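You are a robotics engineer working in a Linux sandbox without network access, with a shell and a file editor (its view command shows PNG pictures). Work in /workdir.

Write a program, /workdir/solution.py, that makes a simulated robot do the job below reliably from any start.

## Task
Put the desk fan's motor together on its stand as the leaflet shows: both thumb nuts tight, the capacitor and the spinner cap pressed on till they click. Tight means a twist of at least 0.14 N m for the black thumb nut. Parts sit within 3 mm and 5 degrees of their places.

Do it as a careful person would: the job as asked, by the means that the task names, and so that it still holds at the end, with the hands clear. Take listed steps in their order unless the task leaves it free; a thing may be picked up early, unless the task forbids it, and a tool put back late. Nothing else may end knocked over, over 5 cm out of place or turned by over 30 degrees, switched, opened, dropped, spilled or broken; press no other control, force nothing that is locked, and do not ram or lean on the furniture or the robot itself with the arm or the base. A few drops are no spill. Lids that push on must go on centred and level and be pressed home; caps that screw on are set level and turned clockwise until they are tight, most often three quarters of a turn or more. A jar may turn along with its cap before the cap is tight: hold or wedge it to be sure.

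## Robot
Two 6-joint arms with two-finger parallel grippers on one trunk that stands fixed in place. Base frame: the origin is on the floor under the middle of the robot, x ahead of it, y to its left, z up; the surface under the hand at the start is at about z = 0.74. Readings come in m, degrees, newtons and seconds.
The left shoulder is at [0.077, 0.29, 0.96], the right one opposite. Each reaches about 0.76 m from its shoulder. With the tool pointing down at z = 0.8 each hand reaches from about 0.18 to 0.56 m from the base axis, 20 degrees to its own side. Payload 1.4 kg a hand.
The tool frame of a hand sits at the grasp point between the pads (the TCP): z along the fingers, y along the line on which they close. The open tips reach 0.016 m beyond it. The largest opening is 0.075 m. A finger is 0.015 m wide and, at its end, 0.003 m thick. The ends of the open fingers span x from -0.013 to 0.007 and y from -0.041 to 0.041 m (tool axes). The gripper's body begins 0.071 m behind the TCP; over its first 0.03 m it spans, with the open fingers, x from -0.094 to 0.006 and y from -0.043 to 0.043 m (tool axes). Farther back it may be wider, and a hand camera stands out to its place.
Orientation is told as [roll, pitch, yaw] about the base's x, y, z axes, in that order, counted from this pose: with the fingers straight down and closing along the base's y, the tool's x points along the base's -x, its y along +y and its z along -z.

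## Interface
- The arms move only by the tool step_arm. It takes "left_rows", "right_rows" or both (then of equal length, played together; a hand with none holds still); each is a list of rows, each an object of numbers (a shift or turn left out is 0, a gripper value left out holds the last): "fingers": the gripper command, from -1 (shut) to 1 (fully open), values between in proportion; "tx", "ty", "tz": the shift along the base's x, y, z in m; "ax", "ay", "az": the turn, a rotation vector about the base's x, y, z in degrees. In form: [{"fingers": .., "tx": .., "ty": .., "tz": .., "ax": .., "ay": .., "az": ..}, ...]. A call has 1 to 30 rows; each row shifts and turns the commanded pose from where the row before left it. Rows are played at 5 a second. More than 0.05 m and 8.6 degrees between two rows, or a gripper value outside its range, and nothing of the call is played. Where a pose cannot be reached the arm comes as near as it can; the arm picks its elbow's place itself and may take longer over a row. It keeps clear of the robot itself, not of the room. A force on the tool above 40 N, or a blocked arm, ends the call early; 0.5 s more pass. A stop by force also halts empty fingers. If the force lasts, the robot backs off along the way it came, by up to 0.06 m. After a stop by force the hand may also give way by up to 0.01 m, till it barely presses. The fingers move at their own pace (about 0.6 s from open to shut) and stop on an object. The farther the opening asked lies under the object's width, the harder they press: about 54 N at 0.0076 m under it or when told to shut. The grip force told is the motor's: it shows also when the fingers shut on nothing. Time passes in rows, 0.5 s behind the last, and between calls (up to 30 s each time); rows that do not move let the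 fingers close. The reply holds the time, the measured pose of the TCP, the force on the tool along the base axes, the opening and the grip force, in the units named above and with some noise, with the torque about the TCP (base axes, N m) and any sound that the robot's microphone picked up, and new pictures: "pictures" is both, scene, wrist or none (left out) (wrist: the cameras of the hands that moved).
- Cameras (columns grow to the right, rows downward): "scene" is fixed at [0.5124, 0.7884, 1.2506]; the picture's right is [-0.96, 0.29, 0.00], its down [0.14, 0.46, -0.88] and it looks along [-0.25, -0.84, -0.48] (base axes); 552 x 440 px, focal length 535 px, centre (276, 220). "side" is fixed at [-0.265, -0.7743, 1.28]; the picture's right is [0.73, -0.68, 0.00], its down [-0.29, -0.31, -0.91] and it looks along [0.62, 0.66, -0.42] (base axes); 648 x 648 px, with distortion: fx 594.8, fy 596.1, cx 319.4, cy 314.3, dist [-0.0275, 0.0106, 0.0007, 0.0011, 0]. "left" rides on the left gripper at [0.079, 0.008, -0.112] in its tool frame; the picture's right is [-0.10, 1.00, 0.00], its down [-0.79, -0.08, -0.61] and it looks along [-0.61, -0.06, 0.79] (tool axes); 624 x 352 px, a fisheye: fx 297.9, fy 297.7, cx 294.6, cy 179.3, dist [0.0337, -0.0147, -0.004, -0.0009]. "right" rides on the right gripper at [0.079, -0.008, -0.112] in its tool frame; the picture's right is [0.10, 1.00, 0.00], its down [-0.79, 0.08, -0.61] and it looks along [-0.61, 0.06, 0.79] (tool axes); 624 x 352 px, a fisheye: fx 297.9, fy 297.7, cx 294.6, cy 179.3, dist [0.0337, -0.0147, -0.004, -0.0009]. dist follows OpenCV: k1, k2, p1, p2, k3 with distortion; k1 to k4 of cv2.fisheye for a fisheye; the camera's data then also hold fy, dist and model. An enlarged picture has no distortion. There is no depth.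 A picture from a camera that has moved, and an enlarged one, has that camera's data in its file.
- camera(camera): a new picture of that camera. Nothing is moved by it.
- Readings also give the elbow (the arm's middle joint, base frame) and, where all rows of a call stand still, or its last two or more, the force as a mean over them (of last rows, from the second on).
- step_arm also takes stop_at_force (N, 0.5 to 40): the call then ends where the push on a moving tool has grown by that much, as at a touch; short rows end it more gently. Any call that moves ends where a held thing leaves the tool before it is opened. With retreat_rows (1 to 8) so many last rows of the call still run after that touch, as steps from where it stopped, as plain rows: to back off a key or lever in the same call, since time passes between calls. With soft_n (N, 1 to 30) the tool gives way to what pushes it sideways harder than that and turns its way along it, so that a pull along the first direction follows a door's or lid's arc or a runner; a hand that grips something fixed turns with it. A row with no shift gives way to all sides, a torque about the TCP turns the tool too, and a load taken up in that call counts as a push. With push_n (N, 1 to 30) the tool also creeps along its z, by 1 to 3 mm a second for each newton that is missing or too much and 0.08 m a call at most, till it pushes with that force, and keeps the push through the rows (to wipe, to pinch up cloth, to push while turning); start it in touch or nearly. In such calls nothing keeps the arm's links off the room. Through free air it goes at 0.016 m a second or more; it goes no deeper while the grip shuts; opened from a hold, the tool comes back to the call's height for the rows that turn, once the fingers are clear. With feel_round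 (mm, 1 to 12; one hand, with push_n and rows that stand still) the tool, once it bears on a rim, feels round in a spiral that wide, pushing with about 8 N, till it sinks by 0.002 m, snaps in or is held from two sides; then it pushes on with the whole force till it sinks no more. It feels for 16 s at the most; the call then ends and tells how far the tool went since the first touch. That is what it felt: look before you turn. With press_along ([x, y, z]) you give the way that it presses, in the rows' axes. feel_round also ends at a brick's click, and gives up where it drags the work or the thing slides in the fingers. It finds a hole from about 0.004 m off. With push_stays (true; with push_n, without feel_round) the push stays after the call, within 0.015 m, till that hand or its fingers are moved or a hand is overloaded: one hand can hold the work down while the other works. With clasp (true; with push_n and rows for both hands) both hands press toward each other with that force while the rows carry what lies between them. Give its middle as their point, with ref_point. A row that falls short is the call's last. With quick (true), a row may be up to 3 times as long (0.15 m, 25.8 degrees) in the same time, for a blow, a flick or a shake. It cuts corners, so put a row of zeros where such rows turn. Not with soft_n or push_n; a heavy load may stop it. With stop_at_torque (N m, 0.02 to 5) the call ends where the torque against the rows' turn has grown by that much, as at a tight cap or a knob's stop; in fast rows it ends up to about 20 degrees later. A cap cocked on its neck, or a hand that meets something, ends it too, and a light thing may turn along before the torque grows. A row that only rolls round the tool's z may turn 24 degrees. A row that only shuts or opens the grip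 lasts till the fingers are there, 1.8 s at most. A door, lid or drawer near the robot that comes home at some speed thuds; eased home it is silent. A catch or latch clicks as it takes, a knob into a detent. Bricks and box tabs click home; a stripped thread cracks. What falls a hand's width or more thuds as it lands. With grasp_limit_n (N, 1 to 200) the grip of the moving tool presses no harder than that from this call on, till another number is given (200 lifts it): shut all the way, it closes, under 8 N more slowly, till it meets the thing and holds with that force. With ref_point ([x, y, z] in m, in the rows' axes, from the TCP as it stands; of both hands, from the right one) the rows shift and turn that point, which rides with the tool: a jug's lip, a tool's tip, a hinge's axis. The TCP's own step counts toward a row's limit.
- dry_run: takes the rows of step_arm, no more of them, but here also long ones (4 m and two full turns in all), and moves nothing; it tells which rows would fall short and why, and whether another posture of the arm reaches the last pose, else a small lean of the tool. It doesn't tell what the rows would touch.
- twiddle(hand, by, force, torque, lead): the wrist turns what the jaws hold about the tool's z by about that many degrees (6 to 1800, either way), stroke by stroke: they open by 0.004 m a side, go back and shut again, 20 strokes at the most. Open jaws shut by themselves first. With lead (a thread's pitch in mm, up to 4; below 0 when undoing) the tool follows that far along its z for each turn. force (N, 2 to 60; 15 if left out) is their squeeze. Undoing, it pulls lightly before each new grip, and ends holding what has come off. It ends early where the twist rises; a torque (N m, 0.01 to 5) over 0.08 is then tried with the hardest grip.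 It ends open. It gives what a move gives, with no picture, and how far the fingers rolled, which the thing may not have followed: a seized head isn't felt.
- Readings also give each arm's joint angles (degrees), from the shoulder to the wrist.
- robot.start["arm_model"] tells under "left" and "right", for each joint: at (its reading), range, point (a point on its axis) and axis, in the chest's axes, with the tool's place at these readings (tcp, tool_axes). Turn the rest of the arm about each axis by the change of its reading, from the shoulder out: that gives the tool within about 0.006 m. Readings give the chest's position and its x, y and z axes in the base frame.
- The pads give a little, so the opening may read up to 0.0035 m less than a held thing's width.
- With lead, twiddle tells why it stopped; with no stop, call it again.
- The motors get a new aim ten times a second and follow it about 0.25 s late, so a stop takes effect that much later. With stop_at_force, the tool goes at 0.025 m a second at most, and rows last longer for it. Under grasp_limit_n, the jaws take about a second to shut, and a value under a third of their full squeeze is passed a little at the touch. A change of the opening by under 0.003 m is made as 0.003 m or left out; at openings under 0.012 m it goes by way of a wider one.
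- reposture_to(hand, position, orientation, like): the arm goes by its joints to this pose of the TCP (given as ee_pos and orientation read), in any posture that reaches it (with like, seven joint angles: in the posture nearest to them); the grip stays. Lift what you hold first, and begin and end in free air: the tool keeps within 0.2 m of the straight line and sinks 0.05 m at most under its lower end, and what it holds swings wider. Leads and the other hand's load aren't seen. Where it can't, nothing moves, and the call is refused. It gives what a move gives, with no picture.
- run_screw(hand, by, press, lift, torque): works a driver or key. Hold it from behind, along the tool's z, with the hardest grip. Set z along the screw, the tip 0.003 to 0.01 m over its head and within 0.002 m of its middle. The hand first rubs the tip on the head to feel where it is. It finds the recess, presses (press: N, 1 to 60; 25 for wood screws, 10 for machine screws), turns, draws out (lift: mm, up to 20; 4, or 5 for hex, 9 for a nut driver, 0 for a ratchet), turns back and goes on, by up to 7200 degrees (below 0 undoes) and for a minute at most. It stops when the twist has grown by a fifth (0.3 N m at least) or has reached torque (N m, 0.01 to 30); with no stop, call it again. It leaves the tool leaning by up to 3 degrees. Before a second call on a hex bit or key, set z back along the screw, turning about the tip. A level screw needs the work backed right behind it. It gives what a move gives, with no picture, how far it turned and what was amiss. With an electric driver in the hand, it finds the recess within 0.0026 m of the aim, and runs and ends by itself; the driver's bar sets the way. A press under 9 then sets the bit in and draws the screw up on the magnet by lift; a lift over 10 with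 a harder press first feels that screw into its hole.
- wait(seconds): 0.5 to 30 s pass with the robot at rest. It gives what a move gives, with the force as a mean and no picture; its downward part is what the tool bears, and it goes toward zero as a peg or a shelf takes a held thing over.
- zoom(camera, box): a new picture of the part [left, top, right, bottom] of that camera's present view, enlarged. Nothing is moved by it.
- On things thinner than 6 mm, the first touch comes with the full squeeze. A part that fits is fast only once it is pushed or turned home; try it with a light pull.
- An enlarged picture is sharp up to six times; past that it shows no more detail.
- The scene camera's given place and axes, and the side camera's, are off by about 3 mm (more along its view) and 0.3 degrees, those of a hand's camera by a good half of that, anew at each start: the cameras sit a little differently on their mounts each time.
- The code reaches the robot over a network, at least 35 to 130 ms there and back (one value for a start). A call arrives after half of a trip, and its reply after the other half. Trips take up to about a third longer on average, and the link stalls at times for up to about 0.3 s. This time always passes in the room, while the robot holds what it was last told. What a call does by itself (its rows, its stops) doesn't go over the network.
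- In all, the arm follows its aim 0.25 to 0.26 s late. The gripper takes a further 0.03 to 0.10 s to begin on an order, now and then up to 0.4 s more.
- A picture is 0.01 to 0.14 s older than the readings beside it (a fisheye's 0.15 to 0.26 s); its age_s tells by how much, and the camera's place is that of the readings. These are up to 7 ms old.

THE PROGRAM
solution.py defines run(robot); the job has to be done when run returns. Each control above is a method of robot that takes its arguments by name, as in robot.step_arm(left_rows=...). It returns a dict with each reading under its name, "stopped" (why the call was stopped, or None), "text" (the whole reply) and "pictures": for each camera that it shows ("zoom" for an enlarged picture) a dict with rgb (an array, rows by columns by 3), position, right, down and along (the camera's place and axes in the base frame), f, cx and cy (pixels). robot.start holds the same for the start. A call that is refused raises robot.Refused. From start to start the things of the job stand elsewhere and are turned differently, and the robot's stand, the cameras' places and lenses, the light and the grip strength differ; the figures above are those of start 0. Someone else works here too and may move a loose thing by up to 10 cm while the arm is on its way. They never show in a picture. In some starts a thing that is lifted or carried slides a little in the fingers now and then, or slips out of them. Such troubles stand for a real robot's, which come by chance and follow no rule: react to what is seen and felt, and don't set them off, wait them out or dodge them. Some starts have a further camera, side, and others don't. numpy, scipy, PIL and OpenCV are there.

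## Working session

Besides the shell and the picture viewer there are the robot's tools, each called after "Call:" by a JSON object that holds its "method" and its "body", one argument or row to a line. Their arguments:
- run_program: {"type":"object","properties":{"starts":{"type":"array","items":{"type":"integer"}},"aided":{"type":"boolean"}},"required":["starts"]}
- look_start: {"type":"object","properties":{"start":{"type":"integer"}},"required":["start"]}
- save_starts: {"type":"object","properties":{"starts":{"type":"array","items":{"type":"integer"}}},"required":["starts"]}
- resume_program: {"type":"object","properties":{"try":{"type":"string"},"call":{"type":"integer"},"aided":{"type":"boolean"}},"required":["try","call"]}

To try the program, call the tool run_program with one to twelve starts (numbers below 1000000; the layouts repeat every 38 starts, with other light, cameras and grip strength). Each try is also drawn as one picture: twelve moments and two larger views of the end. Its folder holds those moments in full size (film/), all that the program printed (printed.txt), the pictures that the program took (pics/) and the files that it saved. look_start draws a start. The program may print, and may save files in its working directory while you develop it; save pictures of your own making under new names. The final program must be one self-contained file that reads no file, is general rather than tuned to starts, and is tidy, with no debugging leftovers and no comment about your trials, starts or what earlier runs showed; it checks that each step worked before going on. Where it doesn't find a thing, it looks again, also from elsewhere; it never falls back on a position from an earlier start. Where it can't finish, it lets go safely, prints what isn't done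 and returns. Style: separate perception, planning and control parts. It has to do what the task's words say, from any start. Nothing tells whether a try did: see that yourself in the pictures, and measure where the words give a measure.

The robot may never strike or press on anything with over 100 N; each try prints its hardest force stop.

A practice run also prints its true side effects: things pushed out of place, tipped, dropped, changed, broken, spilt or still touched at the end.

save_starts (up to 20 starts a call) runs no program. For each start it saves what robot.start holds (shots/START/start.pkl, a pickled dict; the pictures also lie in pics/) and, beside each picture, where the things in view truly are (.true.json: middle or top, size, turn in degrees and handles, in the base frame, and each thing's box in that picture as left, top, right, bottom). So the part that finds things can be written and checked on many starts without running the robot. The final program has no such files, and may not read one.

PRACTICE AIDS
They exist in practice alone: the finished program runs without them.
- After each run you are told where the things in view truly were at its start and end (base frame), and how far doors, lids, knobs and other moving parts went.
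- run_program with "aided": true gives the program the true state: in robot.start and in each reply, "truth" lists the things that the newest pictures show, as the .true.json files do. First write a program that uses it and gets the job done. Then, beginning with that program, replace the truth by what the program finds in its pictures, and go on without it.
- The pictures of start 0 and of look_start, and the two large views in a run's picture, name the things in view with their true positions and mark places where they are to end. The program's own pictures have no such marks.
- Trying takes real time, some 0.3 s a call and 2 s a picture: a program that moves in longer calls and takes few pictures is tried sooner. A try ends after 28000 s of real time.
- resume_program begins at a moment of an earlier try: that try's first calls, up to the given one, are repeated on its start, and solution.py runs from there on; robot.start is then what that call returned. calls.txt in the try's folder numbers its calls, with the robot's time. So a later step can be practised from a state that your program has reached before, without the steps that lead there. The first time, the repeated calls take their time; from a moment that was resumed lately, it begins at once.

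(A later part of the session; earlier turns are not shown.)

```bash
cd /workdir && cat src/50_plan.py
```

```text
# ======================================================================================
# Planning
# ======================================================================================

PAD_SPOTS = ((1, 10, 0.0), (1, 7, 0.1), (1, 12.5, 0.4), (3.7, 13, 1.2), (-2.5, 13, 1.2))
WIDEST = 0.075
HIGHEST = 0.985  # of the tool: higher up, the wrist may meet a shelf over the bench
APPROACH = 30 * MM
TRAVEL_MARGIN = 20 * MM
LEANS = {"seat": 33, "seat at a slant": 47}


def gaps(poses, bodies, obstacles, most, floor=TABLE):
    """For each tool pose: how far, up to most, the bodies on the tool are from the floor and the obstacles."""
    least = np.full(len(poses), most)
    for shape, local in bodies:
        T = poses @ local
        corners = carry(T, shape.hull)
        low, high = corners.min(1), corners.max(1)
        least = np.minimum(least, low[:, 2] - floor)
        for other, U, other_low, other_high in obstacles:
            near = np.flatnonzero(np.all((low < other_high + most) & (high > other_low - most), axis=1))
            relative = inverse(U) @ T[near]
            for solid, probes, X in ((other, shape.probes, relative), (shape, other.probes, inverse(relative))):
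                if len(near):
                    distances = solid.distance(carry(X, probes).reshape(-1, 3), most)
                    least[near] = np.minimum(least[near], distances.reshape(len(near), -1).min(1))
    return least


def boxed(bodies):
    """Obstacles, each with the box around it."""
    return [(shape, T, carry(T, shape.hull).min(0), carry(T, shape.hull).max(0)) for shape, T in bodies]


def bare_hand(gap):
    return [(hand_shape(gap), np.eye(4)), (CAMERA_BODY, np.eye(4))]


def loaded_hand(hand, gap):
    return bare_hand(gap) + ([(hand.load.shape, hand.load.local)] if hand.load else [])


def covers(body, point):
    """Whether the point lies within the box round a body, or just over it."""
    corners = carry(body[1], body[0].hull)
    return np.all(np.abs(point - np.clip(point, corners.min(0), corners.max(0))) < 3 * MM)


def drawn_out(T, distance):
    """The tool raised in such a way that the open fingers slide off what is between them."""
    across = T[:3, 1]
    return shifted(T, np.multiply.outer(distance, unit(UP - across * across[2])))


def steepness(T):
    """Degrees between the fingers and straight down."""
    return np.degrees(np.arccos(np.clip(-T[..., 2, 2], -1, 1)))


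def footprint(kind):
    """The radius that a thing takes up on the table."""
    return np.linalg.norm((kind.shape.hull - kind.middle)[:, :3 if kind.sides else 2], axis=1).max()


class Holds:
    """Ways to grip a thing: the tool's poses in its frame, by direction (rows) and by the place of the pads."""

    def __init__(self, poses, widths, costs):
        self.poses, self.widths, self.costs = np.array(poses), np.array(widths), np.array(costs)

    @staticmethod
    @functools.lru_cache(maxsize=None)
    def of(kind):
        """All holds on a kind, but for those that its symmetry gives."""
        leans = np.arange(-180, 180, 5)
        yaws = np.arange(0, 360 // kind.fold, 15 if kind.fold == 3 else 90) if kind.fold else [0]
        ways = [(way, kind.widths[int(yaw % 180 == 0)], kind.holds, 0.0) for yaw in yaws for way in tool_rotation(yaw, leans)]
        if kind.tumbles:
            ways += [(about((1, 0, 0), side) @ way, kind.widths[2], np.full_like(kind.holds, kind.middle[2]), 2.0)
                     for side in (90, -90) for way in tool_rotation(0, leans if kind.fold else [0])]
        spots = list(itertools.product(range(len(kind.holds)), PAD_SPOTS))
        return Holds([[pose(heights[rank] * UP - way @ (x, 0, z) * MM, way) for rank, (x, z, _) in spots]
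                      for way, _, heights, _ in ways], [width for _, width, _, _ in ways],
                     [[way[3] + 0.3 * rank + spot[2] for rank, spot in spots] for way in ways])


class Options:
    """The costs of the tool's poses for each hold (rows) at each place of a thing (columns).

    The room round a pose is slow to work out, so only the poses that promise most are probed.
    """

    def __init__(self, planner, hand, thing, holds, goal, rows=True, least=1.3 * MM):
        """least is the room that the hand has to keep from other things."""
        self.planner, self.holds, self.goal, self.least = planner, holds, goal, least
        poses = goal.places[None] @ holds.poses[:, :1]
        steep, askew = steepness(poses), np.abs(poses[..., 2, 1])
        usable = (steep < goal.steepest) & (askew < 0.45) & np.reshape(rows, (-1, 1))
        costs = np.full(usable.shape, np.inf)
        costs[usable] = (steep[usable] / 25) ** 2 + (askew[usable] / 0.2) ** 2 + np.maximum(
            planner.strain(hand, poses[usable]), 0.7 * planner.strain(hand, raised(poses[usable], goal.rise)))
        for T in thing.tried if goal.taking else []:
            costs += 6 * np.exp(-np.sum((poses - T)[..., :3, :3] ** 2, (-1, -2)) / 0.2)
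        way, place = np.nonzero(np.isfinite(costs + goal.costs))
        ends = np.array([(5.5, 0, 16), (-3.3, 0, 16), (-97, 0, -51), (88, 0, -105)]) * MM
        heights = np.einsum("nj,nvkj->nvk", goal.places[place, 2, :3], carry(holds.poses, ends)[way]).min(2)
        heights += goal.drop + (goal.places[:, 2, 3] - lowest(thing.shape, goal.places))[place, None]
        heights -= (askew[way, place] * (holds.widths[way] / 2 + 6 * MM))[:, None]
        low = np.where(heights > max(least, 0), 2 * np.maximum(1 - heights / (3.5 * MM), 0) ** 2, np.inf)
        self.costs = np.full((*holds.costs.shape, len(goal.places)), np.inf, np.float32)
        self.costs[way, :, place] = (costs + goal.costs)[way, place][:, None] + low
        self.costs = self.costs.reshape(-1, len(goal.places))
        self.openings = np.zeros(self.costs.shape, np.float32)
        self.boards = boxed([(board.shape, board.pose) for board in planner.world.boards])
        self.obstacles = planner.obstacles(*planner.world.boards, *([] if goal.taking else [thing]))

    def hoped(self):
        return self.costs.min(1)

    def known(self):
        return np.where(self.openings > 0, self.costs, np.inf)

    def probe(self, other_costs, scatter):
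        """Works out the room at the poses that are cheapest together with the other costs of their holds."""
        totals = np.where(self.openings > 0, np.inf, self.costs + other_costs[:, None]).ravel()
        chosen = np.flatnonzero(np.isfinite(totals))
        chosen = chosen[np.argsort(totals[chosen] + scatter * self.planner.random.normal(size=len(chosen)))[:60]]
        rows, columns = np.unravel_index(chosen, self.costs.shape)
        widths, over_boards = self.holds.widths[rows // self.holds.costs.shape[1]], np.clip(self.least, 0, MM)
        for width in np.unique(widths):
            at = rows[widths == width], columns[widths == width]
            poses = self.goal.places[at[1]] @ self.holds.poses.reshape(-1, 4, 4)[at[0]]
            clear = gaps(poses, bare_hand(width)[:1], self.boards, 2 * MM) > over_boards
            best = np.full(len(poses), np.inf)
            self.openings[at] = width
            for extra in (12 * MM, 7 * MM) if self.goal.taking else (6 * MM,):
                opening, open_to = min(width + extra, WIDEST), np.flatnonzero(clear & (best > 1))
                room = gaps(poses[open_to], bare_hand(opening), self.obstacles, 6 * MM, 0.0)
                room[gaps(poses[open_to], bare_hand(opening)[:1], self.boards, 2 * MM) < over_boards] = -np.inf
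                cost = 4 * (1 - room / (6 * MM)) ** 2 + 3 * np.maximum(1 - room / MM, 0) + (extra == 7 * MM) / 2
                cost[room < self.least] = np.inf
                better = open_to[cost < best[open_to]]
                self.openings[at[0][better], at[1][better]] = opening
                best[open_to] = np.minimum(best[open_to], cost)
            self.costs[at] += best

    def best(self, row):
        column = self.known()[row].argmin()
        return Reach(self.goal.places[column], self.holds.poses.reshape(-1, 4, 4)[row],
                     self.holds.widths[row // self.holds.costs.shape[1]], float(self.openings[row, column]))


class Goal:
    """Places for a thing, each with a cost. The tool comes down on them from rise above, no steeper than steepest.

    Let go there, the thing will sink by drop."""

    def __init__(self, places, costs=0.0, steepest=56, rise=APPROACH, taking=False, drop=0.0):
        self.places, self.costs = np.array(places).reshape(-1, 4, 4), costs
        self.steepest, self.rise, self.taking, self.drop = steepest, rise, taking, drop


class Reach:
    """A thing's place, the tool's pose in its frame, the width there and the opening of the fingers round it."""

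    def __init__(self, place, hold, width, opening):
        self.place, self.hold, self.width, self.opening = place, hold, width, opening
        self.pose = place @ hold


class Planner:
    def __init__(self, world):
        self.world = world
        self.random = np.random.default_rng(0)

    def obstacles(self, *left_out):
        held = [hand.load for hand in self.world.hands]
        return boxed(self.world.bodies(*left_out, *held) + self.world.fixtures + self.world.keep_out)

    def hands_for(self, point):
        """The hands: empty ones first, and of those the nearer."""
        return sorted(self.world.hands, key=lambda hand: (hand.load is not None, np.linalg.norm(hand.base - point)))

    def strain(self, hand, poses):
        """The cost of tool poses for the arm: infinite out of reach."""
        q = hand.model.solve(poses)
        slack = hand.chain.slack(q)
        with np.errstate(invalid="ignore"):
            cost = (np.maximum(12 - slack, 0) / 5) ** 2 + (q[..., 5] / 2.5) ** 2
        return np.where(slack > 2.5, cost, np.inf)

    # ---- paths

    def _lifted(self, hand, q, height):
        """A posture with the tool turned as at q but at this height, as little nearer to the base as need be."""
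        T = hand.model.forward(q)
        inward = unit((hand.base - T[:3, 3]) * (1, 1, 0))
        options = hand.model.solve(shifted(T, max(height - T[2, 3], 0) * UP + np.outer(np.arange(0, 0.2, 0.01), inward)))
        options = options[hand.chain.slack(options) > 3]
        return options[0] if len(options) else q

    def _detours(self, hand, start, goal):
        yield []
        for height in (0.83, 0.87, 0.91, 0.95):
            first, last = self._lifted(hand, start, height), self._lifted(hand, goal, height)
            yield [first, last]
            yield [first, np.r_[last[:5], first[5]], last]
            yield [first, np.r_[first[:5], last[5]], last]
        for _ in range(40):
            height = self.random.uniform(0.85, 0.97)
            first, last = self._lifted(hand, start, height), self._lifted(hand, goal, height)
            between = (first + last) / 2 + self.random.normal(size=6) * np.radians([10, 15, 15, 20, 10, 40])
            if hand.chain.slack(between) > 3:
                yield [first, between, last]

    def route(self, hand, goal, gap):
        """Postures that lead clear of everything to the goal, and the room at each; None if there are none."""
        bodies = loaded_hand(hand, gap)
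        obstacles = self.obstacles() + boxed([b for other in self.world.hands if other is not hand for b in other.bodies()])
        best, best_spare = None, -0.4 * TRAVEL_MARGIN
        for vias in self._detours(hand, hand.q, goal):
            stops = [hand.q] + vias + [goal]
            legs = [np.linspace(a, b, 2 + int(np.abs(b - a).max() / np.radians(2.5)))[1:] for a, b in zip(stops, stops[1:])]
            path = np.vstack([hand.q] + legs)
            slack = hand.chain.slack(path)
            if slack.min() < min(slack[0], slack[-1], 2) - 0.5:
                continue
            poses = hand.model.forward(path)
            if poses[:, 2, 3].max() > max(HIGHEST, poses[0, 2, 3]) + 0.02:
                continue
            room = gaps(poses, bodies, obstacles, 1.5 * TRAVEL_MARGIN)
            tips = carry(poses, [(0, 0, 0), (0.05, 0, 0)])
            way = np.r_[0, np.cumsum(np.linalg.norm(np.diff(tips, axis=0), axis=2).max(1))]
            ends = np.minimum(room[[0, -1]], 0.6 * room[[0, -1]])
            needed = np.minimum(np.minimum(ends[0] + 0.15 * way, ends[1] + 0.15 * (way[-1] - way)), TRAVEL_MARGIN)
            spare = (room - needed).min()
            if spare >= -1e-6:
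                return path, room
            if spare > best_spare and np.all(room > 0.5 * needed):
                best, best_spare = (path, room), spare
        return best

    def above(self, hand, least):
        """The lowest pose of the tool, at least so far over the present one, that is clear; else the highest in reach."""
        distances = np.arange(0, 0.14, 5 * MM)
        poses = (raised if hand.load else drawn_out)(hand.pose, distances)
        within = np.logical_and.accumulate((hand.chain.slack(hand.model.solve(poses)) > 1) & (poses[:, 2, 3] < HIGHEST))
        clear = gaps(poses, loaded_hand(hand, hand.gap), self.obstacles(), 8 * MM) > 7 * MM
        good = np.flatnonzero(within & clear & (distances >= least))
        return poses[good[0] if len(good) else max(within.sum() - 1, 0)]

    # ---- views

    def view(self, hand, point, distance, shunned=(), facing=None):
        """A pose of the tool whose camera sees the point past the fingers, from about this distance, not along
        the shunned directions and, if facing is given, from that side or its opposite. None if there is none."""
        grid = np.meshgrid(np.arange(0, 360, 15), np.arange(-20, 41, 10), distance * np.array([0.85, 1, 1.2, 1.45, 1.75]))
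        yaws, leans, distances = (values.ravel() for values in grid)
        rotations = tool_rotation(yaws, leans)
        sights = rotations @ hand.mount[:3, :3] @ unit((0, -0.3, 1))
        eyes = point - sights * distances[:, None]
        poses = pose(eyes - rotations @ hand.mount[:3, 3], rotations)
        costs = self.strain(hand, poses) + 6 * (1 + sights[:, 2]) + (4 * np.log(distances / distance)) ** 2
        costs += np.nan_to_num(np.abs(hand.model.solve(poses) - hand.q).max(1)) / 3
        costs += 0.1 * self.random.normal(size=len(costs))
        for sight in shunned:
            costs += 8 * np.exp((sights @ sight - 1) / 0.06)
        if facing is not None:
            costs += 25 * np.maximum(0.55 - np.abs(sights @ facing), 0)
        costs[poses[:, 2, 3] > HIGHEST] = np.inf
        obstacles, others = self.obstacles(), [body for body in self.world.bodies() if not covers(body, point)]
        for some in np.array_split(np.argsort(costs)[:np.isfinite(costs).sum()], 16):
            for k in some[gaps(poses[some], loaded_hand(hand, hand.gap), obstacles, 0.02) > 0.015]:
                if not any(shape.blocks(carry(inverse(T), [point]), carry(inverse(T), eyes[k]))[0] for shape, T in others):
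                    return poses[k]
        return None

    # ---- grasps

    def _cheapest(self, holds, tables):
        """The hold that is cheapest over all these options, as its cost and a reach for each; None if none is clear."""
        own = holds.costs.ravel()
        for trial in range(40):
            for k, table in enumerate(tables):
                costs = [other.known().min(1) for other in tables[:k]] + [other.hoped() for other in tables[k + 1:]]
                table.probe(own + sum(costs), 0.2 + 0.12 * trial)
            totals = own + sum(table.known().min(1) for table in tables)
            if totals.min() <= (own + sum(table.hoped() for table in tables)).min() + 0.3 + 0.25 * trial:
                break
        row = totals.argmin()
        return (totals[row], *[table.best(row) for table in tables]) if np.isfinite(totals[row]) else None

    def transfer(self, hand, thing, goal, skews=(0,)):
        """The cost of the best way for a hand to take a thing to the goal, the grasp and the release; or None.

        The fingers may be turned from where they would lie flat on it by one of the skews (degrees)."""
        holds, alike = Holds.of(thing.kind), thing.kind.alike
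        places = [turned_about(thing.pose, thing.centre, yawed(skew)) @ alike for skew in skews]
        take = Options(self, hand, thing, holds, Goal(places, np.repeat(np.abs(skews) / 10, len(alike)), taking=True))
        rows = np.isfinite(take.hoped()).reshape(holds.costs.shape).any(1)
        return self._cheapest(holds, [take, Options(self, hand, thing, holds, goal, rows)]) if rows.any() else None

    def release(self, hand, width, goal):
        """The best way to bring what the hand holds to the goal, or None."""
        holds = Holds([[inverse(hand.load.local)]], [width], [[0.0]])
        found = self._cheapest(holds, [Options(self, hand, hand.load, holds, goal, least=-MM)])
        return found and found[1]

    def next_move(self, thing, seat, short, purposes):
        """The hand and the grasp with which a part gets on, and the first of the purposes that can be served."""
        for purpose, hand in itertools.product(purposes, self.hands_for(thing.centre)):
            if purpose in LEANS:
                goal = self.seat(thing, seat, LEANS[purpose], short)
            else:
                goal = self.set_down(hand, thing, purpose)
            found = goal and self.transfer(hand, thing, goal, (0, 12, -12, 24, -24) if purpose == "as it is" else (0,))
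            if found:
                return hand, found[1], purpose
        return None

    # ---- goals

    def seat(self, thing, seat, steepest, short):
        """The thing on its seat, or short of it, any way round that will do."""
        kind = thing.kind
        ways = pose(rotation=turns(UP, np.radians(np.arange(0, 360, 10)))) if kind is BLADE else kind.alike
        return Goal(raised(self.world.stand.pose @ seat @ ways, short), 0.0, steepest, kind.mouth + 14 * MM - short)

    def spots(self, hand, thing, count=4):
        """Free points on the boards or between them at a good distance from the hand's base, with their costs."""
        world, radius = self.world, footprint(thing.kind)
        small, large = (board.centre for board in world.boards)
        points = np.array([(x, y, TABLE) for x in small[0] + np.arange(-0.13, 0.11, 0.012)
                           for y in np.arange(large[1] - 0.07, small[1] + 0.045, 0.012)])
        costs = ((np.linalg.norm((points - hand.base)[:, :2], axis=1) - 0.36) / 0.04) ** 2
        for board in world.boards:
            outside = (np.abs(carry(inverse(board.pose), points)) - board.shape.hull.max(0))[:, :2].max(1)
            costs[np.abs(outside) < min(radius, 0.03) + 10 * MM] = np.inf
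            points[outside < 0, 2] = BOARD_TOP
        for other in [world.stand] + world.loose_parts(thing):
            room = np.linalg.norm((points - other.centre)[:, :2], axis=1) - radius - footprint(other.kind)
            costs += np.where(room > 15 * MM, (8 if other.kind.mouth < 20 * MM else 12) * np.maximum(1 - room / 0.07, 0) ** 2, np.inf)
        found = []
        while len(found) < count and np.isfinite(costs.min()):
            found.append((points[costs.argmin()], costs.min()))
            costs[np.linalg.norm(points - found[-1][0], axis=1) < 0.05] = np.inf
        return found

    def set_down(self, hand, thing, how, drop=0.0):
        """A part on a free spot: on its foot, or so near to it that it drops on it; on its side; or as it is."""
        kind = thing.kind
        if how == "as it is":
            ways = [(thing.pose[:3, :3], 0.0)]
        elif how == "on its side":
            ways = [(about((0, 1, 0), side * degrees), cost) for side in (1, -1) for degrees, cost in ((90, 0), (103, 3))
                    if kind.sides]
        elif kind.tumbles:
            axes = [(0, 1, 0), (1, 0, 0)][:1 + bool(kind.fold)]
            ways = [(about(axis, degrees), (degrees / 9) ** 2) for axis in axes for degrees in (0, 8, -8, 16, -16)]
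        else:
            ways = [(np.eye(3), 0.0)] * (kind is not ROTOR)
        places, costs = [], []
        for (point, spot_cost), (way, way_cost), yaw in itertools.product(self.spots(hand, thing), ways, range(0, 360, 20)):
            T = pose(point - yawed(yaw) @ way @ kind.middle, yawed(yaw) @ way)
            places.append(raised(T, point[2] + drop - lowest(kind.shape, T)))
            away = T[:3, 2] @ unit((point - hand.base) * (1, 1, 0))
            costs.append(spot_cost + way_cost + (3 * abs(away) + 5 * max(away, 0)) * (how == "on its side"))
        return Goal(places, np.array(costs), drop=drop) if places else None

    def site_cost(self, T):
        """How awkward it is to work on the stand at these poses."""
        left, right = self.world.hands

        def beyond(hand, seat):
            span = np.linalg.norm((carry(T, seat[:3, 3]) - hand.base)[..., :2], axis=-1)
            return (np.maximum(span - 0.42, 0) / 0.035) ** 2 + (np.maximum(0.28 - span, 0) / 0.03) ** 2

        def at_clip(yaw):
            hold = pose(CAPACITOR.holds[0] * UP, tool_rotation([yaw - 12, yaw + 12])) @ pose(-PAD)
            return self.strain(left, (T @ CAPACITOR.seats[0])[..., None, :, :] @ hold).max(-1)

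        costs = 1.5 * beyond(left, CAP.seats[0]) + beyond(right, SHELL.seats[0]) + np.min([at_clip(0), at_clip(-90)], 0).clip(0, 12)
        for seat in NUT.seats:
            costs += 0.2 * beyond(left, seat) + 0.5 * np.minimum(beyond(left, seat), beyond(right, seat))
        for part in self.world.loose_parts():
            room = np.linalg.norm((carry(T, STAND.middle) - part.centre)[..., :2], axis=-1) - footprint(part.kind)
            costs += 4 * np.maximum(1 - (room - 0.07) / 0.06, 0) ** 2
        return costs

    def sites(self):
        """The stand at the better places to which it can be slid; None if it stands well enough."""
        world, here = self.world, self.world.stand.pose
        yaw, near = heading(here[:3, 0]), world.workplace[0, 0] + 0.035
        places = np.array([pose((x, y, TABLE), yawed(yaw + by)) for x in near + np.arange(0.055, 0.24, 0.015)
                           for y in np.arange(-0.09, 0.1, 0.015) for by in range(-75, 76, 15)])
        places = places[carry(places, STAND.shape.hull)[..., 0].min(1) > near]
        twists = np.array([twist_between(here, T) for T in places])
        costs = self.site_cost(places) + 1.0 + np.linalg.norm(twists[:, :3], axis=1) / 0.15 + (twists[:, 5] / 1.0) ** 2
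        obstacles, plate, found = self.obstacles(world.stand), [(STAND.shape, np.eye(4))], []
        needed = np.minimum(gaps(here[None], plate, obstacles, 0.02, 0.0) + np.linspace(-MM, 0.02, 7), 15 * MM)
        for k in np.argsort(costs)[:min(np.sum(costs < self.site_cost(here)), 200)]:
            way = np.array([nudged(here, share * twists[k]) for share in np.linspace(0, 1, 7)])
            if len(found) < 25 and np.all(gaps(way, plate, obstacles, 0.02, 0.0) >= needed):
                found.append(k)
        return Goal(places[found], 3 * costs[found], 40) if found else None

    def stroke(self, hand, nut, seat, opening):
        """The best clockwise turn round a nut, long, clear and in easy reach: its cost, the tool's pose on the
        stand at its beginning, and its degrees."""
        stand, arcs = self.world.stand.pose, [(np.inf, None, 0)]
        obstacles = self.obstacles(nut, *self.world.of_kind(SHELL))
        for lean in (0, 12, 24):
            rotations = tool_rotation(np.arange(360, -360, -7.5), lean)
            poses = pose(carry(stand @ seat, 8.5 * MM * UP) - rotations @ PAD, rotations)
            room = np.tile(gaps(poses[:48], bare_hand(opening), obstacles, 6 * MM), 2)
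            strain = np.maximum(self.strain(hand, poses), self.strain(hand, raised(poses, APPROACH + 5 * MM)))
            costs = np.where(room > 2.5 * MM, strain + 3 * (1 - room / (6 * MM)) ** 2 + (lean / 15) ** 2, np.inf)
            with np.errstate(invalid="ignore"):
                smooth = np.abs(np.diff(hand.model.solve(poses), axis=0)).max(1) < 0.4
            arcs += [(costs[k:k + count].max() + 100 / count, inverse(stand) @ poses[k], 7.5 * (count - 1))
                     for k in range(48) for count in range(5, 21) if smooth[k:k + count - 1].all()]
        return min(arcs, key=lambda arc: arc[0])
```

```bash
cd /workdir && cat src/60_arm.py src/65_seat.py
```

```text
# ======================================================================================
# Control
# ======================================================================================

STIFFNESS = np.array([80.0, 80.0, 80.0, 10.0, 10.0, 10.0])
STICKING = np.radians([0.19, 0.6, 0.33, 0.15, 0.26, 0.2])
HAIR, SCATTER = np.radians(0.06), np.radians(0.2)
LONGEST_ROW, WIDEST_TURN = 0.045, np.radians(7.8)


class Blocked(Setback):
    """An arm could not go where it was sent."""


class Arm:
    """Moves one arm. Its joints are springs (N m a radian) that stick, so the aim is kept ahead of each
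    joint by what it sticks and by what it gives under the load. The aim itself cannot be read: it is
    reckoned from the rows and put right by how far the joints miss their goals in free air."""

    def __init__(self, robot, hand, planner):
        self.robot, self.hand, self.planner = robot, hand, planner
        self.aim, self.aim_doubt = hand.q.copy(), np.full(6, SCATTER ** 2)
        self.sticking = STICKING.copy()
        self.opening, self.gripping = WIDEST, False
        self.heard, self.moment = "", np.zeros(3)

    def take(self, reply, passed=()):
        """Takes in the readings of a reply; passed are the postures on the way there."""
        hand = self.hand
        q = hand.chain.solve(read_pose(reply, hand.side))
        for motion in np.diff([hand.q, *passed, q], axis=0):
            hand.model.follow(motion)
        hand.q, hand.gap, self.moment = q, reply[hand.side + "_finger_gap"], np.array(reply[hand.side + "_moment"])
        self.heard += "".join(line for line in reply["text"].splitlines() if line.startswith("heard"))
        return reply

    def lose_aim(self):
        self.aim, self.aim_doubt = self.hand.q.copy(), np.full(6, np.radians(1) ** 2)

    def step(self, rows, passed=(), **options):
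        return self.take(self.robot.step_arm(**{self.hand.side + "_rows": rows}, **options), passed)

    def _send(self, aims, passed=(), opening=None, quick=False):
        """Takes the aim through these postures, one a row."""
        poses, rows = self.hand.chain.forward(np.vstack([self.aim, *aims])), []
        for twist in map(twist_between, poses, poses[1:]):
            size = max(np.linalg.norm(twist[:3]) / 0.049, np.linalg.norm(twist[3:]) / np.radians(8.5))
            count = 1 + int(size / (3 if quick else 1))
            values = np.r_[twist[:3], np.degrees(twist[3:])] / count
            rows += [dict(zip(("tx", "ty", "tz", "ax", "ay", "az"), values.tolist())) for _ in range(count)]
        rows.append({})
        if opening is not None:
            self.opening, rows[0]["fingers"] = opening, 2 * opening / WIDEST - 1
        for first in range(0, len(rows), 30):
            reply = self.step(rows[first:first + 30], passed[first:first + 30][:-2], **({"quick": True} if quick else {}))
            if reply["stopped"] or "out of reach" in reply["text"]:
                self.lose_aim()
                raise Blocked("the arm was stopped")
        self.aim = aims[-1].copy()

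    def _give(self, q, push=0.0):
        """How far the joints give when the tool bears its load and pushes: by a force, or so many newtons down."""
        load = self.hand.load
        T, points, axes = self.hand.chain.frames(q)
        point = carry(T @ load.local, load.shape.centre * UP) if load else carry(T, (0, 0, 0.016))
        force = (load.kind.weight if load else 0) * UP + (push if np.ndim(push) else -push * UP)
        return np.cross(axes, point - points) @ force / STIFFNESS

    def play(self, postures, opening=None, push=None, quick=False):
        """Goes through the postures, one a row; with a push (N, downward), it may be in touch."""
        hand = self.hand
        at, way, aims = hand.q, np.zeros(6), []
        for q in postures:
            moves = np.abs(q - at) > HAIR
            way, at = np.where(moves, np.sign(q - at), way), np.where(moves, q, at)
            aims.append(q + way * self.sticking + self._give(q, 0 if push is None else push))
            aims[-1][0] += abs(way[0]) * (way[0] * hand.model.BACKLASH - hand.model.trail)
        goal = aims[-1] - way * self.sticking - self._give(postures[-1])
        self._send(aims, postures if len(postures) > 4 else (), opening, quick)
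        if push is None:
            miss = goal - hand.q
            gain = np.maximum(self.aim_doubt / (self.aim_doubt + SCATTER ** 2), 1 - 2 * SCATTER / (np.abs(miss) + 1e-9))
            self.aim -= gain * miss
            self.aim_doubt = self.aim_doubt * (1 - np.abs(way) * gain) + (SCATTER / 5) ** 2
            self.sticking = np.clip(self.sticking + 0.05 * way * np.clip(miss, -SCATTER, SCATTER), 0.7 * STICKING, 1.4 * STICKING)

    def postures(self, poses):
        postures = self.hand.model.solve(np.asarray(poses))
        if np.any(self.hand.chain.slack(postures) < 0):
            raise Blocked("out of reach")
        return postures

    def glide(self, T, step=10 * MM, **options):
        """Goes along the straight line to a pose of the tool."""
        start = self.hand.pose
        twist = twist_between(start, T)
        count = 1 + int(max(np.linalg.norm(twist[:3]) / step, np.linalg.norm(twist[3:]) / np.radians(4)))
        self.play(self.postures([nudged(start, twist * k / count) for k in range(1, count + 1)]), **options)

    def settle(self, T, tolerance, point=PAD, upright=0.7):
        """Corrects, ever less strictly, until the point (in the tool's frame) is where the pose T would have it.

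        A miss in height counts by the share upright. Tells whether it got there."""
        stuck = 0
        for leniency in np.arange(1, 3.3, 0.3):
            start = carry(self.hand.pose, point)
            miss = np.linalg.norm((start - carry(T, point)) * (1, 1, upright))
            if miss < leniency * tolerance:
                return True
            self.glide(T)
            stuck += miss > 2.5 * MM and np.linalg.norm(carry(self.hand.pose, point) - start) < 0.25 * miss
            if stuck > 1:
                break
        return False

    def travel(self, T, opening=None):
        """Goes to a pose of the tool on a way that is clear of everything."""
        hand = self.hand
        route = self.planner.route(hand, self.postures(T), max(hand.gap, opening or 0))
        if not route:
            raise Blocked("no clear way")
        path, room = route
        poses = hand.chain.forward(path)
        twists = np.array(list(map(twist_between, poses, poses[1:])))
        pace = np.clip(0.2 + room[1:] / (1.5 * TRAVEL_MARGIN), 0.25, 1)
        rows = np.maximum(np.linalg.norm(twists[:, :3], axis=1) / LONGEST_ROW,
                          np.linalg.norm(twists[:, 3:], axis=1) / WIDEST_TURN) / pace
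        clock = np.r_[0, np.cumsum(rows + 1e-6)]
        ticks = np.linspace(0, max(clock[-1] - 0.3, 0), 1 + int(np.ceil(clock[-1])))[1:].tolist() + [clock[-1]]
        self.play(np.array([np.interp(ticks, clock, joint) for joint in path.T]).T, opening)

    def rise(self, least=APPROACH):
        """Goes straight up till the hand and its load are clear of everything."""
        T = self.planner.above(self.hand, least)
        for _ in range(3):
            self.glide(T, 15 * MM)
            if self.hand.pose[2, 3] > T[2, 3] - 5 * MM:
                break

    def haul(self, T):
        """Slides what the hand grips over the table to the tool's pose T, pulling the harder the more it stays behind."""
        start, force = self.hand.pose, np.zeros(3)
        twist = twist_between(start, T)
        count = 1 + int(max(np.linalg.norm(twist[:3]) / (20 * MM), np.linalg.norm(twist[3:]) / np.radians(15)))
        for share in [*np.arange(1, count + 1) / count, 1]:
            goal = nudged(start, share * twist)
            self.glide(goal, push=force)
            force += (goal - self.hand.pose)[:3, 3] * (1, 1, 0) / (10 * MM)
            if np.linalg.norm(force) > 14:
                raise Blocked("it does not slide")

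    def press(self, q, newtons):
        """Pushes straight down from the posture q, by 3 N more with each row."""
        aim = q + self._give(q, newtons)
        count = 1 + int(np.abs(aim - self.aim).max() / np.abs(self._give(q, 3) - self._give(q)).max())
        self._send(np.linspace(self.aim, aim, count + 1)[1:])

    def relax(self):
        """Takes the aim back to where the arm is, so that it neither bears nor presses."""
        self._send(np.linspace(self.aim, self.hand.q, 2 + int(np.abs(self.aim - self.hand.q).max() / 0.04))[1:])

    def open(self, opening):
        self.opening, self.gripping = opening, False
        self.step([{"fingers": 2 * opening / WIDEST - 1}])

    def shut(self, newtons):
        self.gripping = True
        self.step([{"fingers": -1.0}], grasp_limit_n=newtons)


class Crew:
    """The two arms, of which one works while the other keeps out of the way."""

    def __init__(self, robot, planner):
        self.planner, self.parked = planner, set()
        self.arms = [Arm(robot, hand, planner) for hand in planner.world.hands]

    def arm_of(self, hand):
        return next((arm for arm in self.arms if arm.hand is hand), None)

    def park(self, arm):
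        if arm not in self.parked:
            side = np.sign(arm.hand.base[1])
            arm.travel(pose((0.27, 0.44 * side, 0.97), tool_rotation(20 * side)))
            self.parked.add(arm)

    def use(self, hand):
        """The arm of this hand, with the other one out of its way."""
        for arm in self.arms:
            if arm.hand is not hand:
                self.park(arm)
        self.parked.discard(self.arm_of(hand))
        return self.arm_of(hand)

    def gaze(self, point, distance, sights, shunned=(), facing=None):
        """Turns a hand's camera to the point from another side than the sights so far, to which it adds the new one.

        Gives that hand, or None."""
        for hand in self.planner.hands_for(point):
            T = self.planner.view(hand, point, distance, [*sights, *shunned], facing)
            if T is not None:
                self.use(hand).travel(T)
                sights.append(unit(point - (hand.pose @ hand.mount)[:3, 3]))
                return hand
        return None
class Seating:
    """Brings the part in a hand down to its seat on the stand, or to so far short of it."""

    STIRS_ON_THE_MOUTH = ((4.4 * MM, 0, 0.9), (5 * MM, 3, 1.5))
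    STIRS_FARTHER_IN = ((1.5 * MM, 4, 0.9), (4 * MM, 1, 1.2))

    def __init__(self, arm, eyes, placed, short, guide):
        """placed is the part's pose on the stand; the guide is the part, if any, onto which it goes first."""
        self.arm, self.eyes, self.placed, self.short, self.guide = arm, eyes, placed, short, guide
        self.world, self.stand, self.hand, self.thing = eyes.world, eyes.world.stand, arm.hand, arm.hand.load
        self.mouth = self.thing.kind.mouth

    def goal(self, height):
        """The tool's pose with the part at this height over its seat."""
        T = raised(self.placed, height)
        if self.guide:
            origin, axis = self.guide.local[:3, 3], self.guide.local[:3, 2]
            level = carry(self.guide.local, self.guide.shape.hull)[:, 2].max()
            aside = (origin + axis * (level - origin[2]) / axis[2]) * (1, 1, 0)
            T = shifted(T, aside * np.clip(2 * height / self.mouth - 0.5, 0, 1))
        return self.stand.pose @ T @ inverse(self.thing.local)

    def height(self):
        return (carry(inverse(self.stand.pose), self.thing.centre) - carry(self.placed, self.thing.kind.middle))[2]

    def look(self):
        self.eyes.watch_load(self.hand)
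        self.eyes.watch_stand(self.hand)
        if self.guide:
            self.world.loosen(self.guide, doubt_of(0.3 * MM, 0.7, 3))
            self.eyes.measure(self.hand, self.guide)

    def stir(self, widest, rocking, push):
        """Rubs the part round on what it has met, in a spiral, and rocks it by so many degrees. Tells whether it sank."""
        height, steps = self.height() - 0.5 * MM, np.arange(27)
        T, pivot = self.goal(height), carry(self.stand.pose @ raised(self.placed, height), self.thing.kind.middle)
        spiral = np.linspace(0.2, 1, 27) * widest * np.exp(1j * (0.8 * steps + self.eyes.random.uniform(0, 7)))
        cone = np.radians(rocking) * np.minimum(np.minimum(steps + 1, 26 - steps) / 3, 1) * np.exp(0.55j * steps)
        poses = [shifted(turned_about(T, pivot, turn((b.real, b.imag, 0))), (a.real, a.imag, 0)) for a, b in zip(spiral, cone)]
        postures = self.hand.model.solve(np.array(poses))
        self.arm.play([*postures[self.hand.chain.slack(postures) > 0], self.arm.postures(raised(T, -1.5 * MM))], push=push)
        return self.height() < max(height - MM, self.short + 2 * MM)

    def sink(self):
        """Lowers the part as far as it is to go; tells whether it got there."""
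        while self.height() > self.short + 2 * MM:
            before = self.height()
            step = (4 if before > self.mouth - 4 * MM else 14) * MM
            target = max(min(before - step, self.mouth - 2.5 * MM), self.short - MM)
            self.arm.glide(self.goal(target), 6 * MM, push=1.0)
            if self.height() > max(target + 0.25 * (before - target - 5 * MM), self.short) + 2 * MM:
                stirs = self.STIRS_ON_THE_MOUTH if self.height() > self.mouth - 4 * MM else self.STIRS_FARTHER_IN
                if not any(self.stir(*stir) for stir in stirs):
                    return False
        return True

    def enter(self, attempt):
        """Goes in from just over the mouth; tells whether the part is home."""
        self.arm.glide(self.goal(self.mouth + 3 * MM), 6 * MM)
        self.arm.settle(self.goal(self.mouth + 3 * MM), 1.0 * MM, self.thing.local[:3, 3], 0.4)
        return self.sink()

    def run(self):
        """Tells whether the part has gone on."""
        self.arm.travel(self.goal(self.mouth + 14 * MM))
        for attempt in range(6):
            self.look()
            if self.enter(attempt):
                return True
            self.arm.glide(self.goal(self.mouth + 8 * MM), 6 * MM, push=0.0)
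        return False


class Snapping(Seating):
    """Sets a part on and presses it till it clicks."""

    def press(self):
        q = self.arm.postures(self.goal(self.height()))
        self.arm.heard = ""
        for newtons in (6, 11, 15, 19, 23, 27, 32):
            self.arm.press(q, newtons)
            if "snap" in self.arm.heard or "click" in self.arm.heard:
                return True
        self.arm.relax()
        return False

    def enter(self, attempt):
        return super().enter(attempt) and self.press()


class Clipping(Snapping):
    """Tips the capacitor into its clip, one corner first, draws it against two walls and sets it upright there."""

    DOWN = ((10, 2, 2, 1, 1), (8, 2, 2, 1, 1), (6, 2, 2, 1, 1))
    UPRIGHT = ((6.5, 0, 0, 1, 1), (6.5, -2, -2, 1, 1), (6, -2, -2, 1, 1), (6, -2, -2, 1, 0.6), (6, -2, -2, 1, 0.3),
               (6, -2, -1.5, 1, 0), (5, -2, -1, 0.7, 0), (5, -2, -1, 0.4, 0), (4, -2, -1, 0.2, 0), (4, -1.5, -1, 0, 0))

    def tipped(self, corner, steps):
        """The tool's poses for steps of height, x and y (mm) and the shares of the leans toward x and y."""
        (sx, sy), axes, poses = corner, self.stand.pose[:3, :3], []
        for height, x, y, lean_x, lean_y in steps:
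            foot = carry(self.stand.pose, self.placed[:3, 3] + height * MM * UP)
            lean = turn(axes @ np.radians([5 * sy * lean_y, -10 * sx * lean_x, 0]))
            poses.append(shifted(turned_about(self.goal(height * MM), foot, lean), axes @ (sx * x, sy * y, 0) * MM))
        return np.array(poses)

    def corners(self):
        """The corners of the clip into which the hand has room to tip the capacitor; the best first."""
        planner, costs = self.arm.planner, {}
        for corner in itertools.product((1, -1), repeat=2):
            poses = self.tipped(corner, self.DOWN + self.UPRIGHT)
            room = gaps(poses, bare_hand(self.hand.gap), planner.obstacles(), 5 * MM).min()
            costs[corner] = planner.strain(self.hand, poses).max() / 10 - room / MM
        return [corner for corner in sorted(costs, key=costs.get) if costs[corner] < 0]

    def enter(self, attempt):
        arm, corners = self.arm, self.corners()
        if not corners:
            return super().enter(attempt)
        corner = corners[attempt % len(corners)]
        over = self.tipped(corner, [(13, 2, 2, 1, 1)])[0]
        arm.glide(over, 4 * MM)
        arm.settle(over, 1.2 * MM, self.thing.local[:3, 3], 0.4)
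        arm.play(arm.postures(self.tipped(corner, self.DOWN)), push=0.8)
        pull = self.stand.pose[:3, :3] @ (-1.2 * corner[0], -1.0 * corner[1], -1.5)
        arm.play(arm.postures(self.tipped(corner, self.UPRIGHT)), push=pull)
        arm.glide(self.goal(2 * MM), 3 * MM, push=2.5)
        return self.height() < (5.5 + 0.4 * attempt) * MM and self.press()


class Screwing:
    """Runs a thumb nut down its stud with light strokes, and then tightens it with a firm grip."""

    OPENING, PITCH, START = 28 * MM, 0.8 * MM, 5 * MM
    SLIP, ENOUGH, TIGHT = 0.085, 0.19, 0.24

    def __init__(self, arm, eyes, nut, seat, first, degrees):
        """A stroke begins at the tool's pose first, on the stand, and turns by these degrees."""
        self.arm, self.eyes, self.nut, self.seat, self.first, self.degrees = arm, eyes, nut, seat, first, degrees
        self.world, self.hand = eyes.world, arm.hand

    def height(self):
        return (self.nut.local - self.seat)[2, 3]

    def arc(self, step):
        """The tool's poses along a stroke, about so many degrees apart."""
        rotations = turns(UP, -np.radians(np.linspace(0, self.degrees, 1 + round(self.degrees / step))))
        return self.world.stand.pose @ raised(turned_about(self.first, self.seat[:3, 3], rotations), self.height())

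    def look(self):
        self.eyes.watch_stand(self.hand)
        self.world.loosen(self.nut, doubt_of((0.1 * MM, 0.1 * MM, 0.7 * MM), 0.5))
        return self.eyes.measure(self.hand, self.nut)

    def grip(self, newtons):
        self.arm.shut(newtons)
        if not NUT.widths[0] - 5 * MM < self.hand.gap < NUT.widths[0] + 3 * MM:
            raise Setback("the fingers have missed the nut")

    def go_back(self, arc):
        self.arm.open(self.OPENING)
        self.arm.play(self.arm.postures(arc[-2::-1]), quick=True)

    def run_down(self, depth):
        """Turns the nut by so much of its thread, or till it is down and the fingers slip on it, which it tells."""
        advance = self.PITCH * self.degrees / 360
        for _ in range(int(np.ceil(depth / advance))):
            self.grip(15)
            self.arm.play(self.arm.postures(self.arc(12)[1:]), push=0.7, quick=True)
            slipping = self.arm.moment[2] > self.SLIP
            self.nut.local = raised(self.nut.local, -np.clip(self.height(), 0, advance))
            self.go_back(self.arc(15))
            if slipping:
                return True
        return False

    def tighten(self):
        """Turns by small steps till the nut bears the torque; gives the greatest one that it has borne."""
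        arm, most = self.arm, 0.0
        for stroke in range(5):
            self.grip(200)
            arc = self.arc(6)
            for k in range(1, len(arc) - stroke % 3):
                arm.glide(arc[k], push=0.3)
                wound_up = STIFFNESS[5] * (abs(arm.aim[5] - self.hand.q[5]) - 2 * STICKING[5])
                most = max(most, min(arm.moment[2], wound_up))
                if most >= self.TIGHT:
                    break
            arm.relax()
            if most >= (self.TIGHT if stroke < 2 else self.ENOUGH):
                break
            self.go_back(arc[:k + 1])
        arm.open(self.OPENING)
        return most

    def run(self):
        """Tells whether the nut is tight."""
        arm = self.arm
        arm.travel(raised(self.arc(15)[0], APPROACH), self.OPENING)
        self.look()
        arm.glide(self.arc(15)[0], 6 * MM)
        for _ in range(8):
            arm.settle(self.arc(15)[0], 1.0 * MM)
            depth = self.height()
            if (self.run_down(min(depth, 1.6 * MM)) or depth < 1.6 * MM) and self.tighten() >= self.ENOUGH:
                return True
            self.look()
        return False
```

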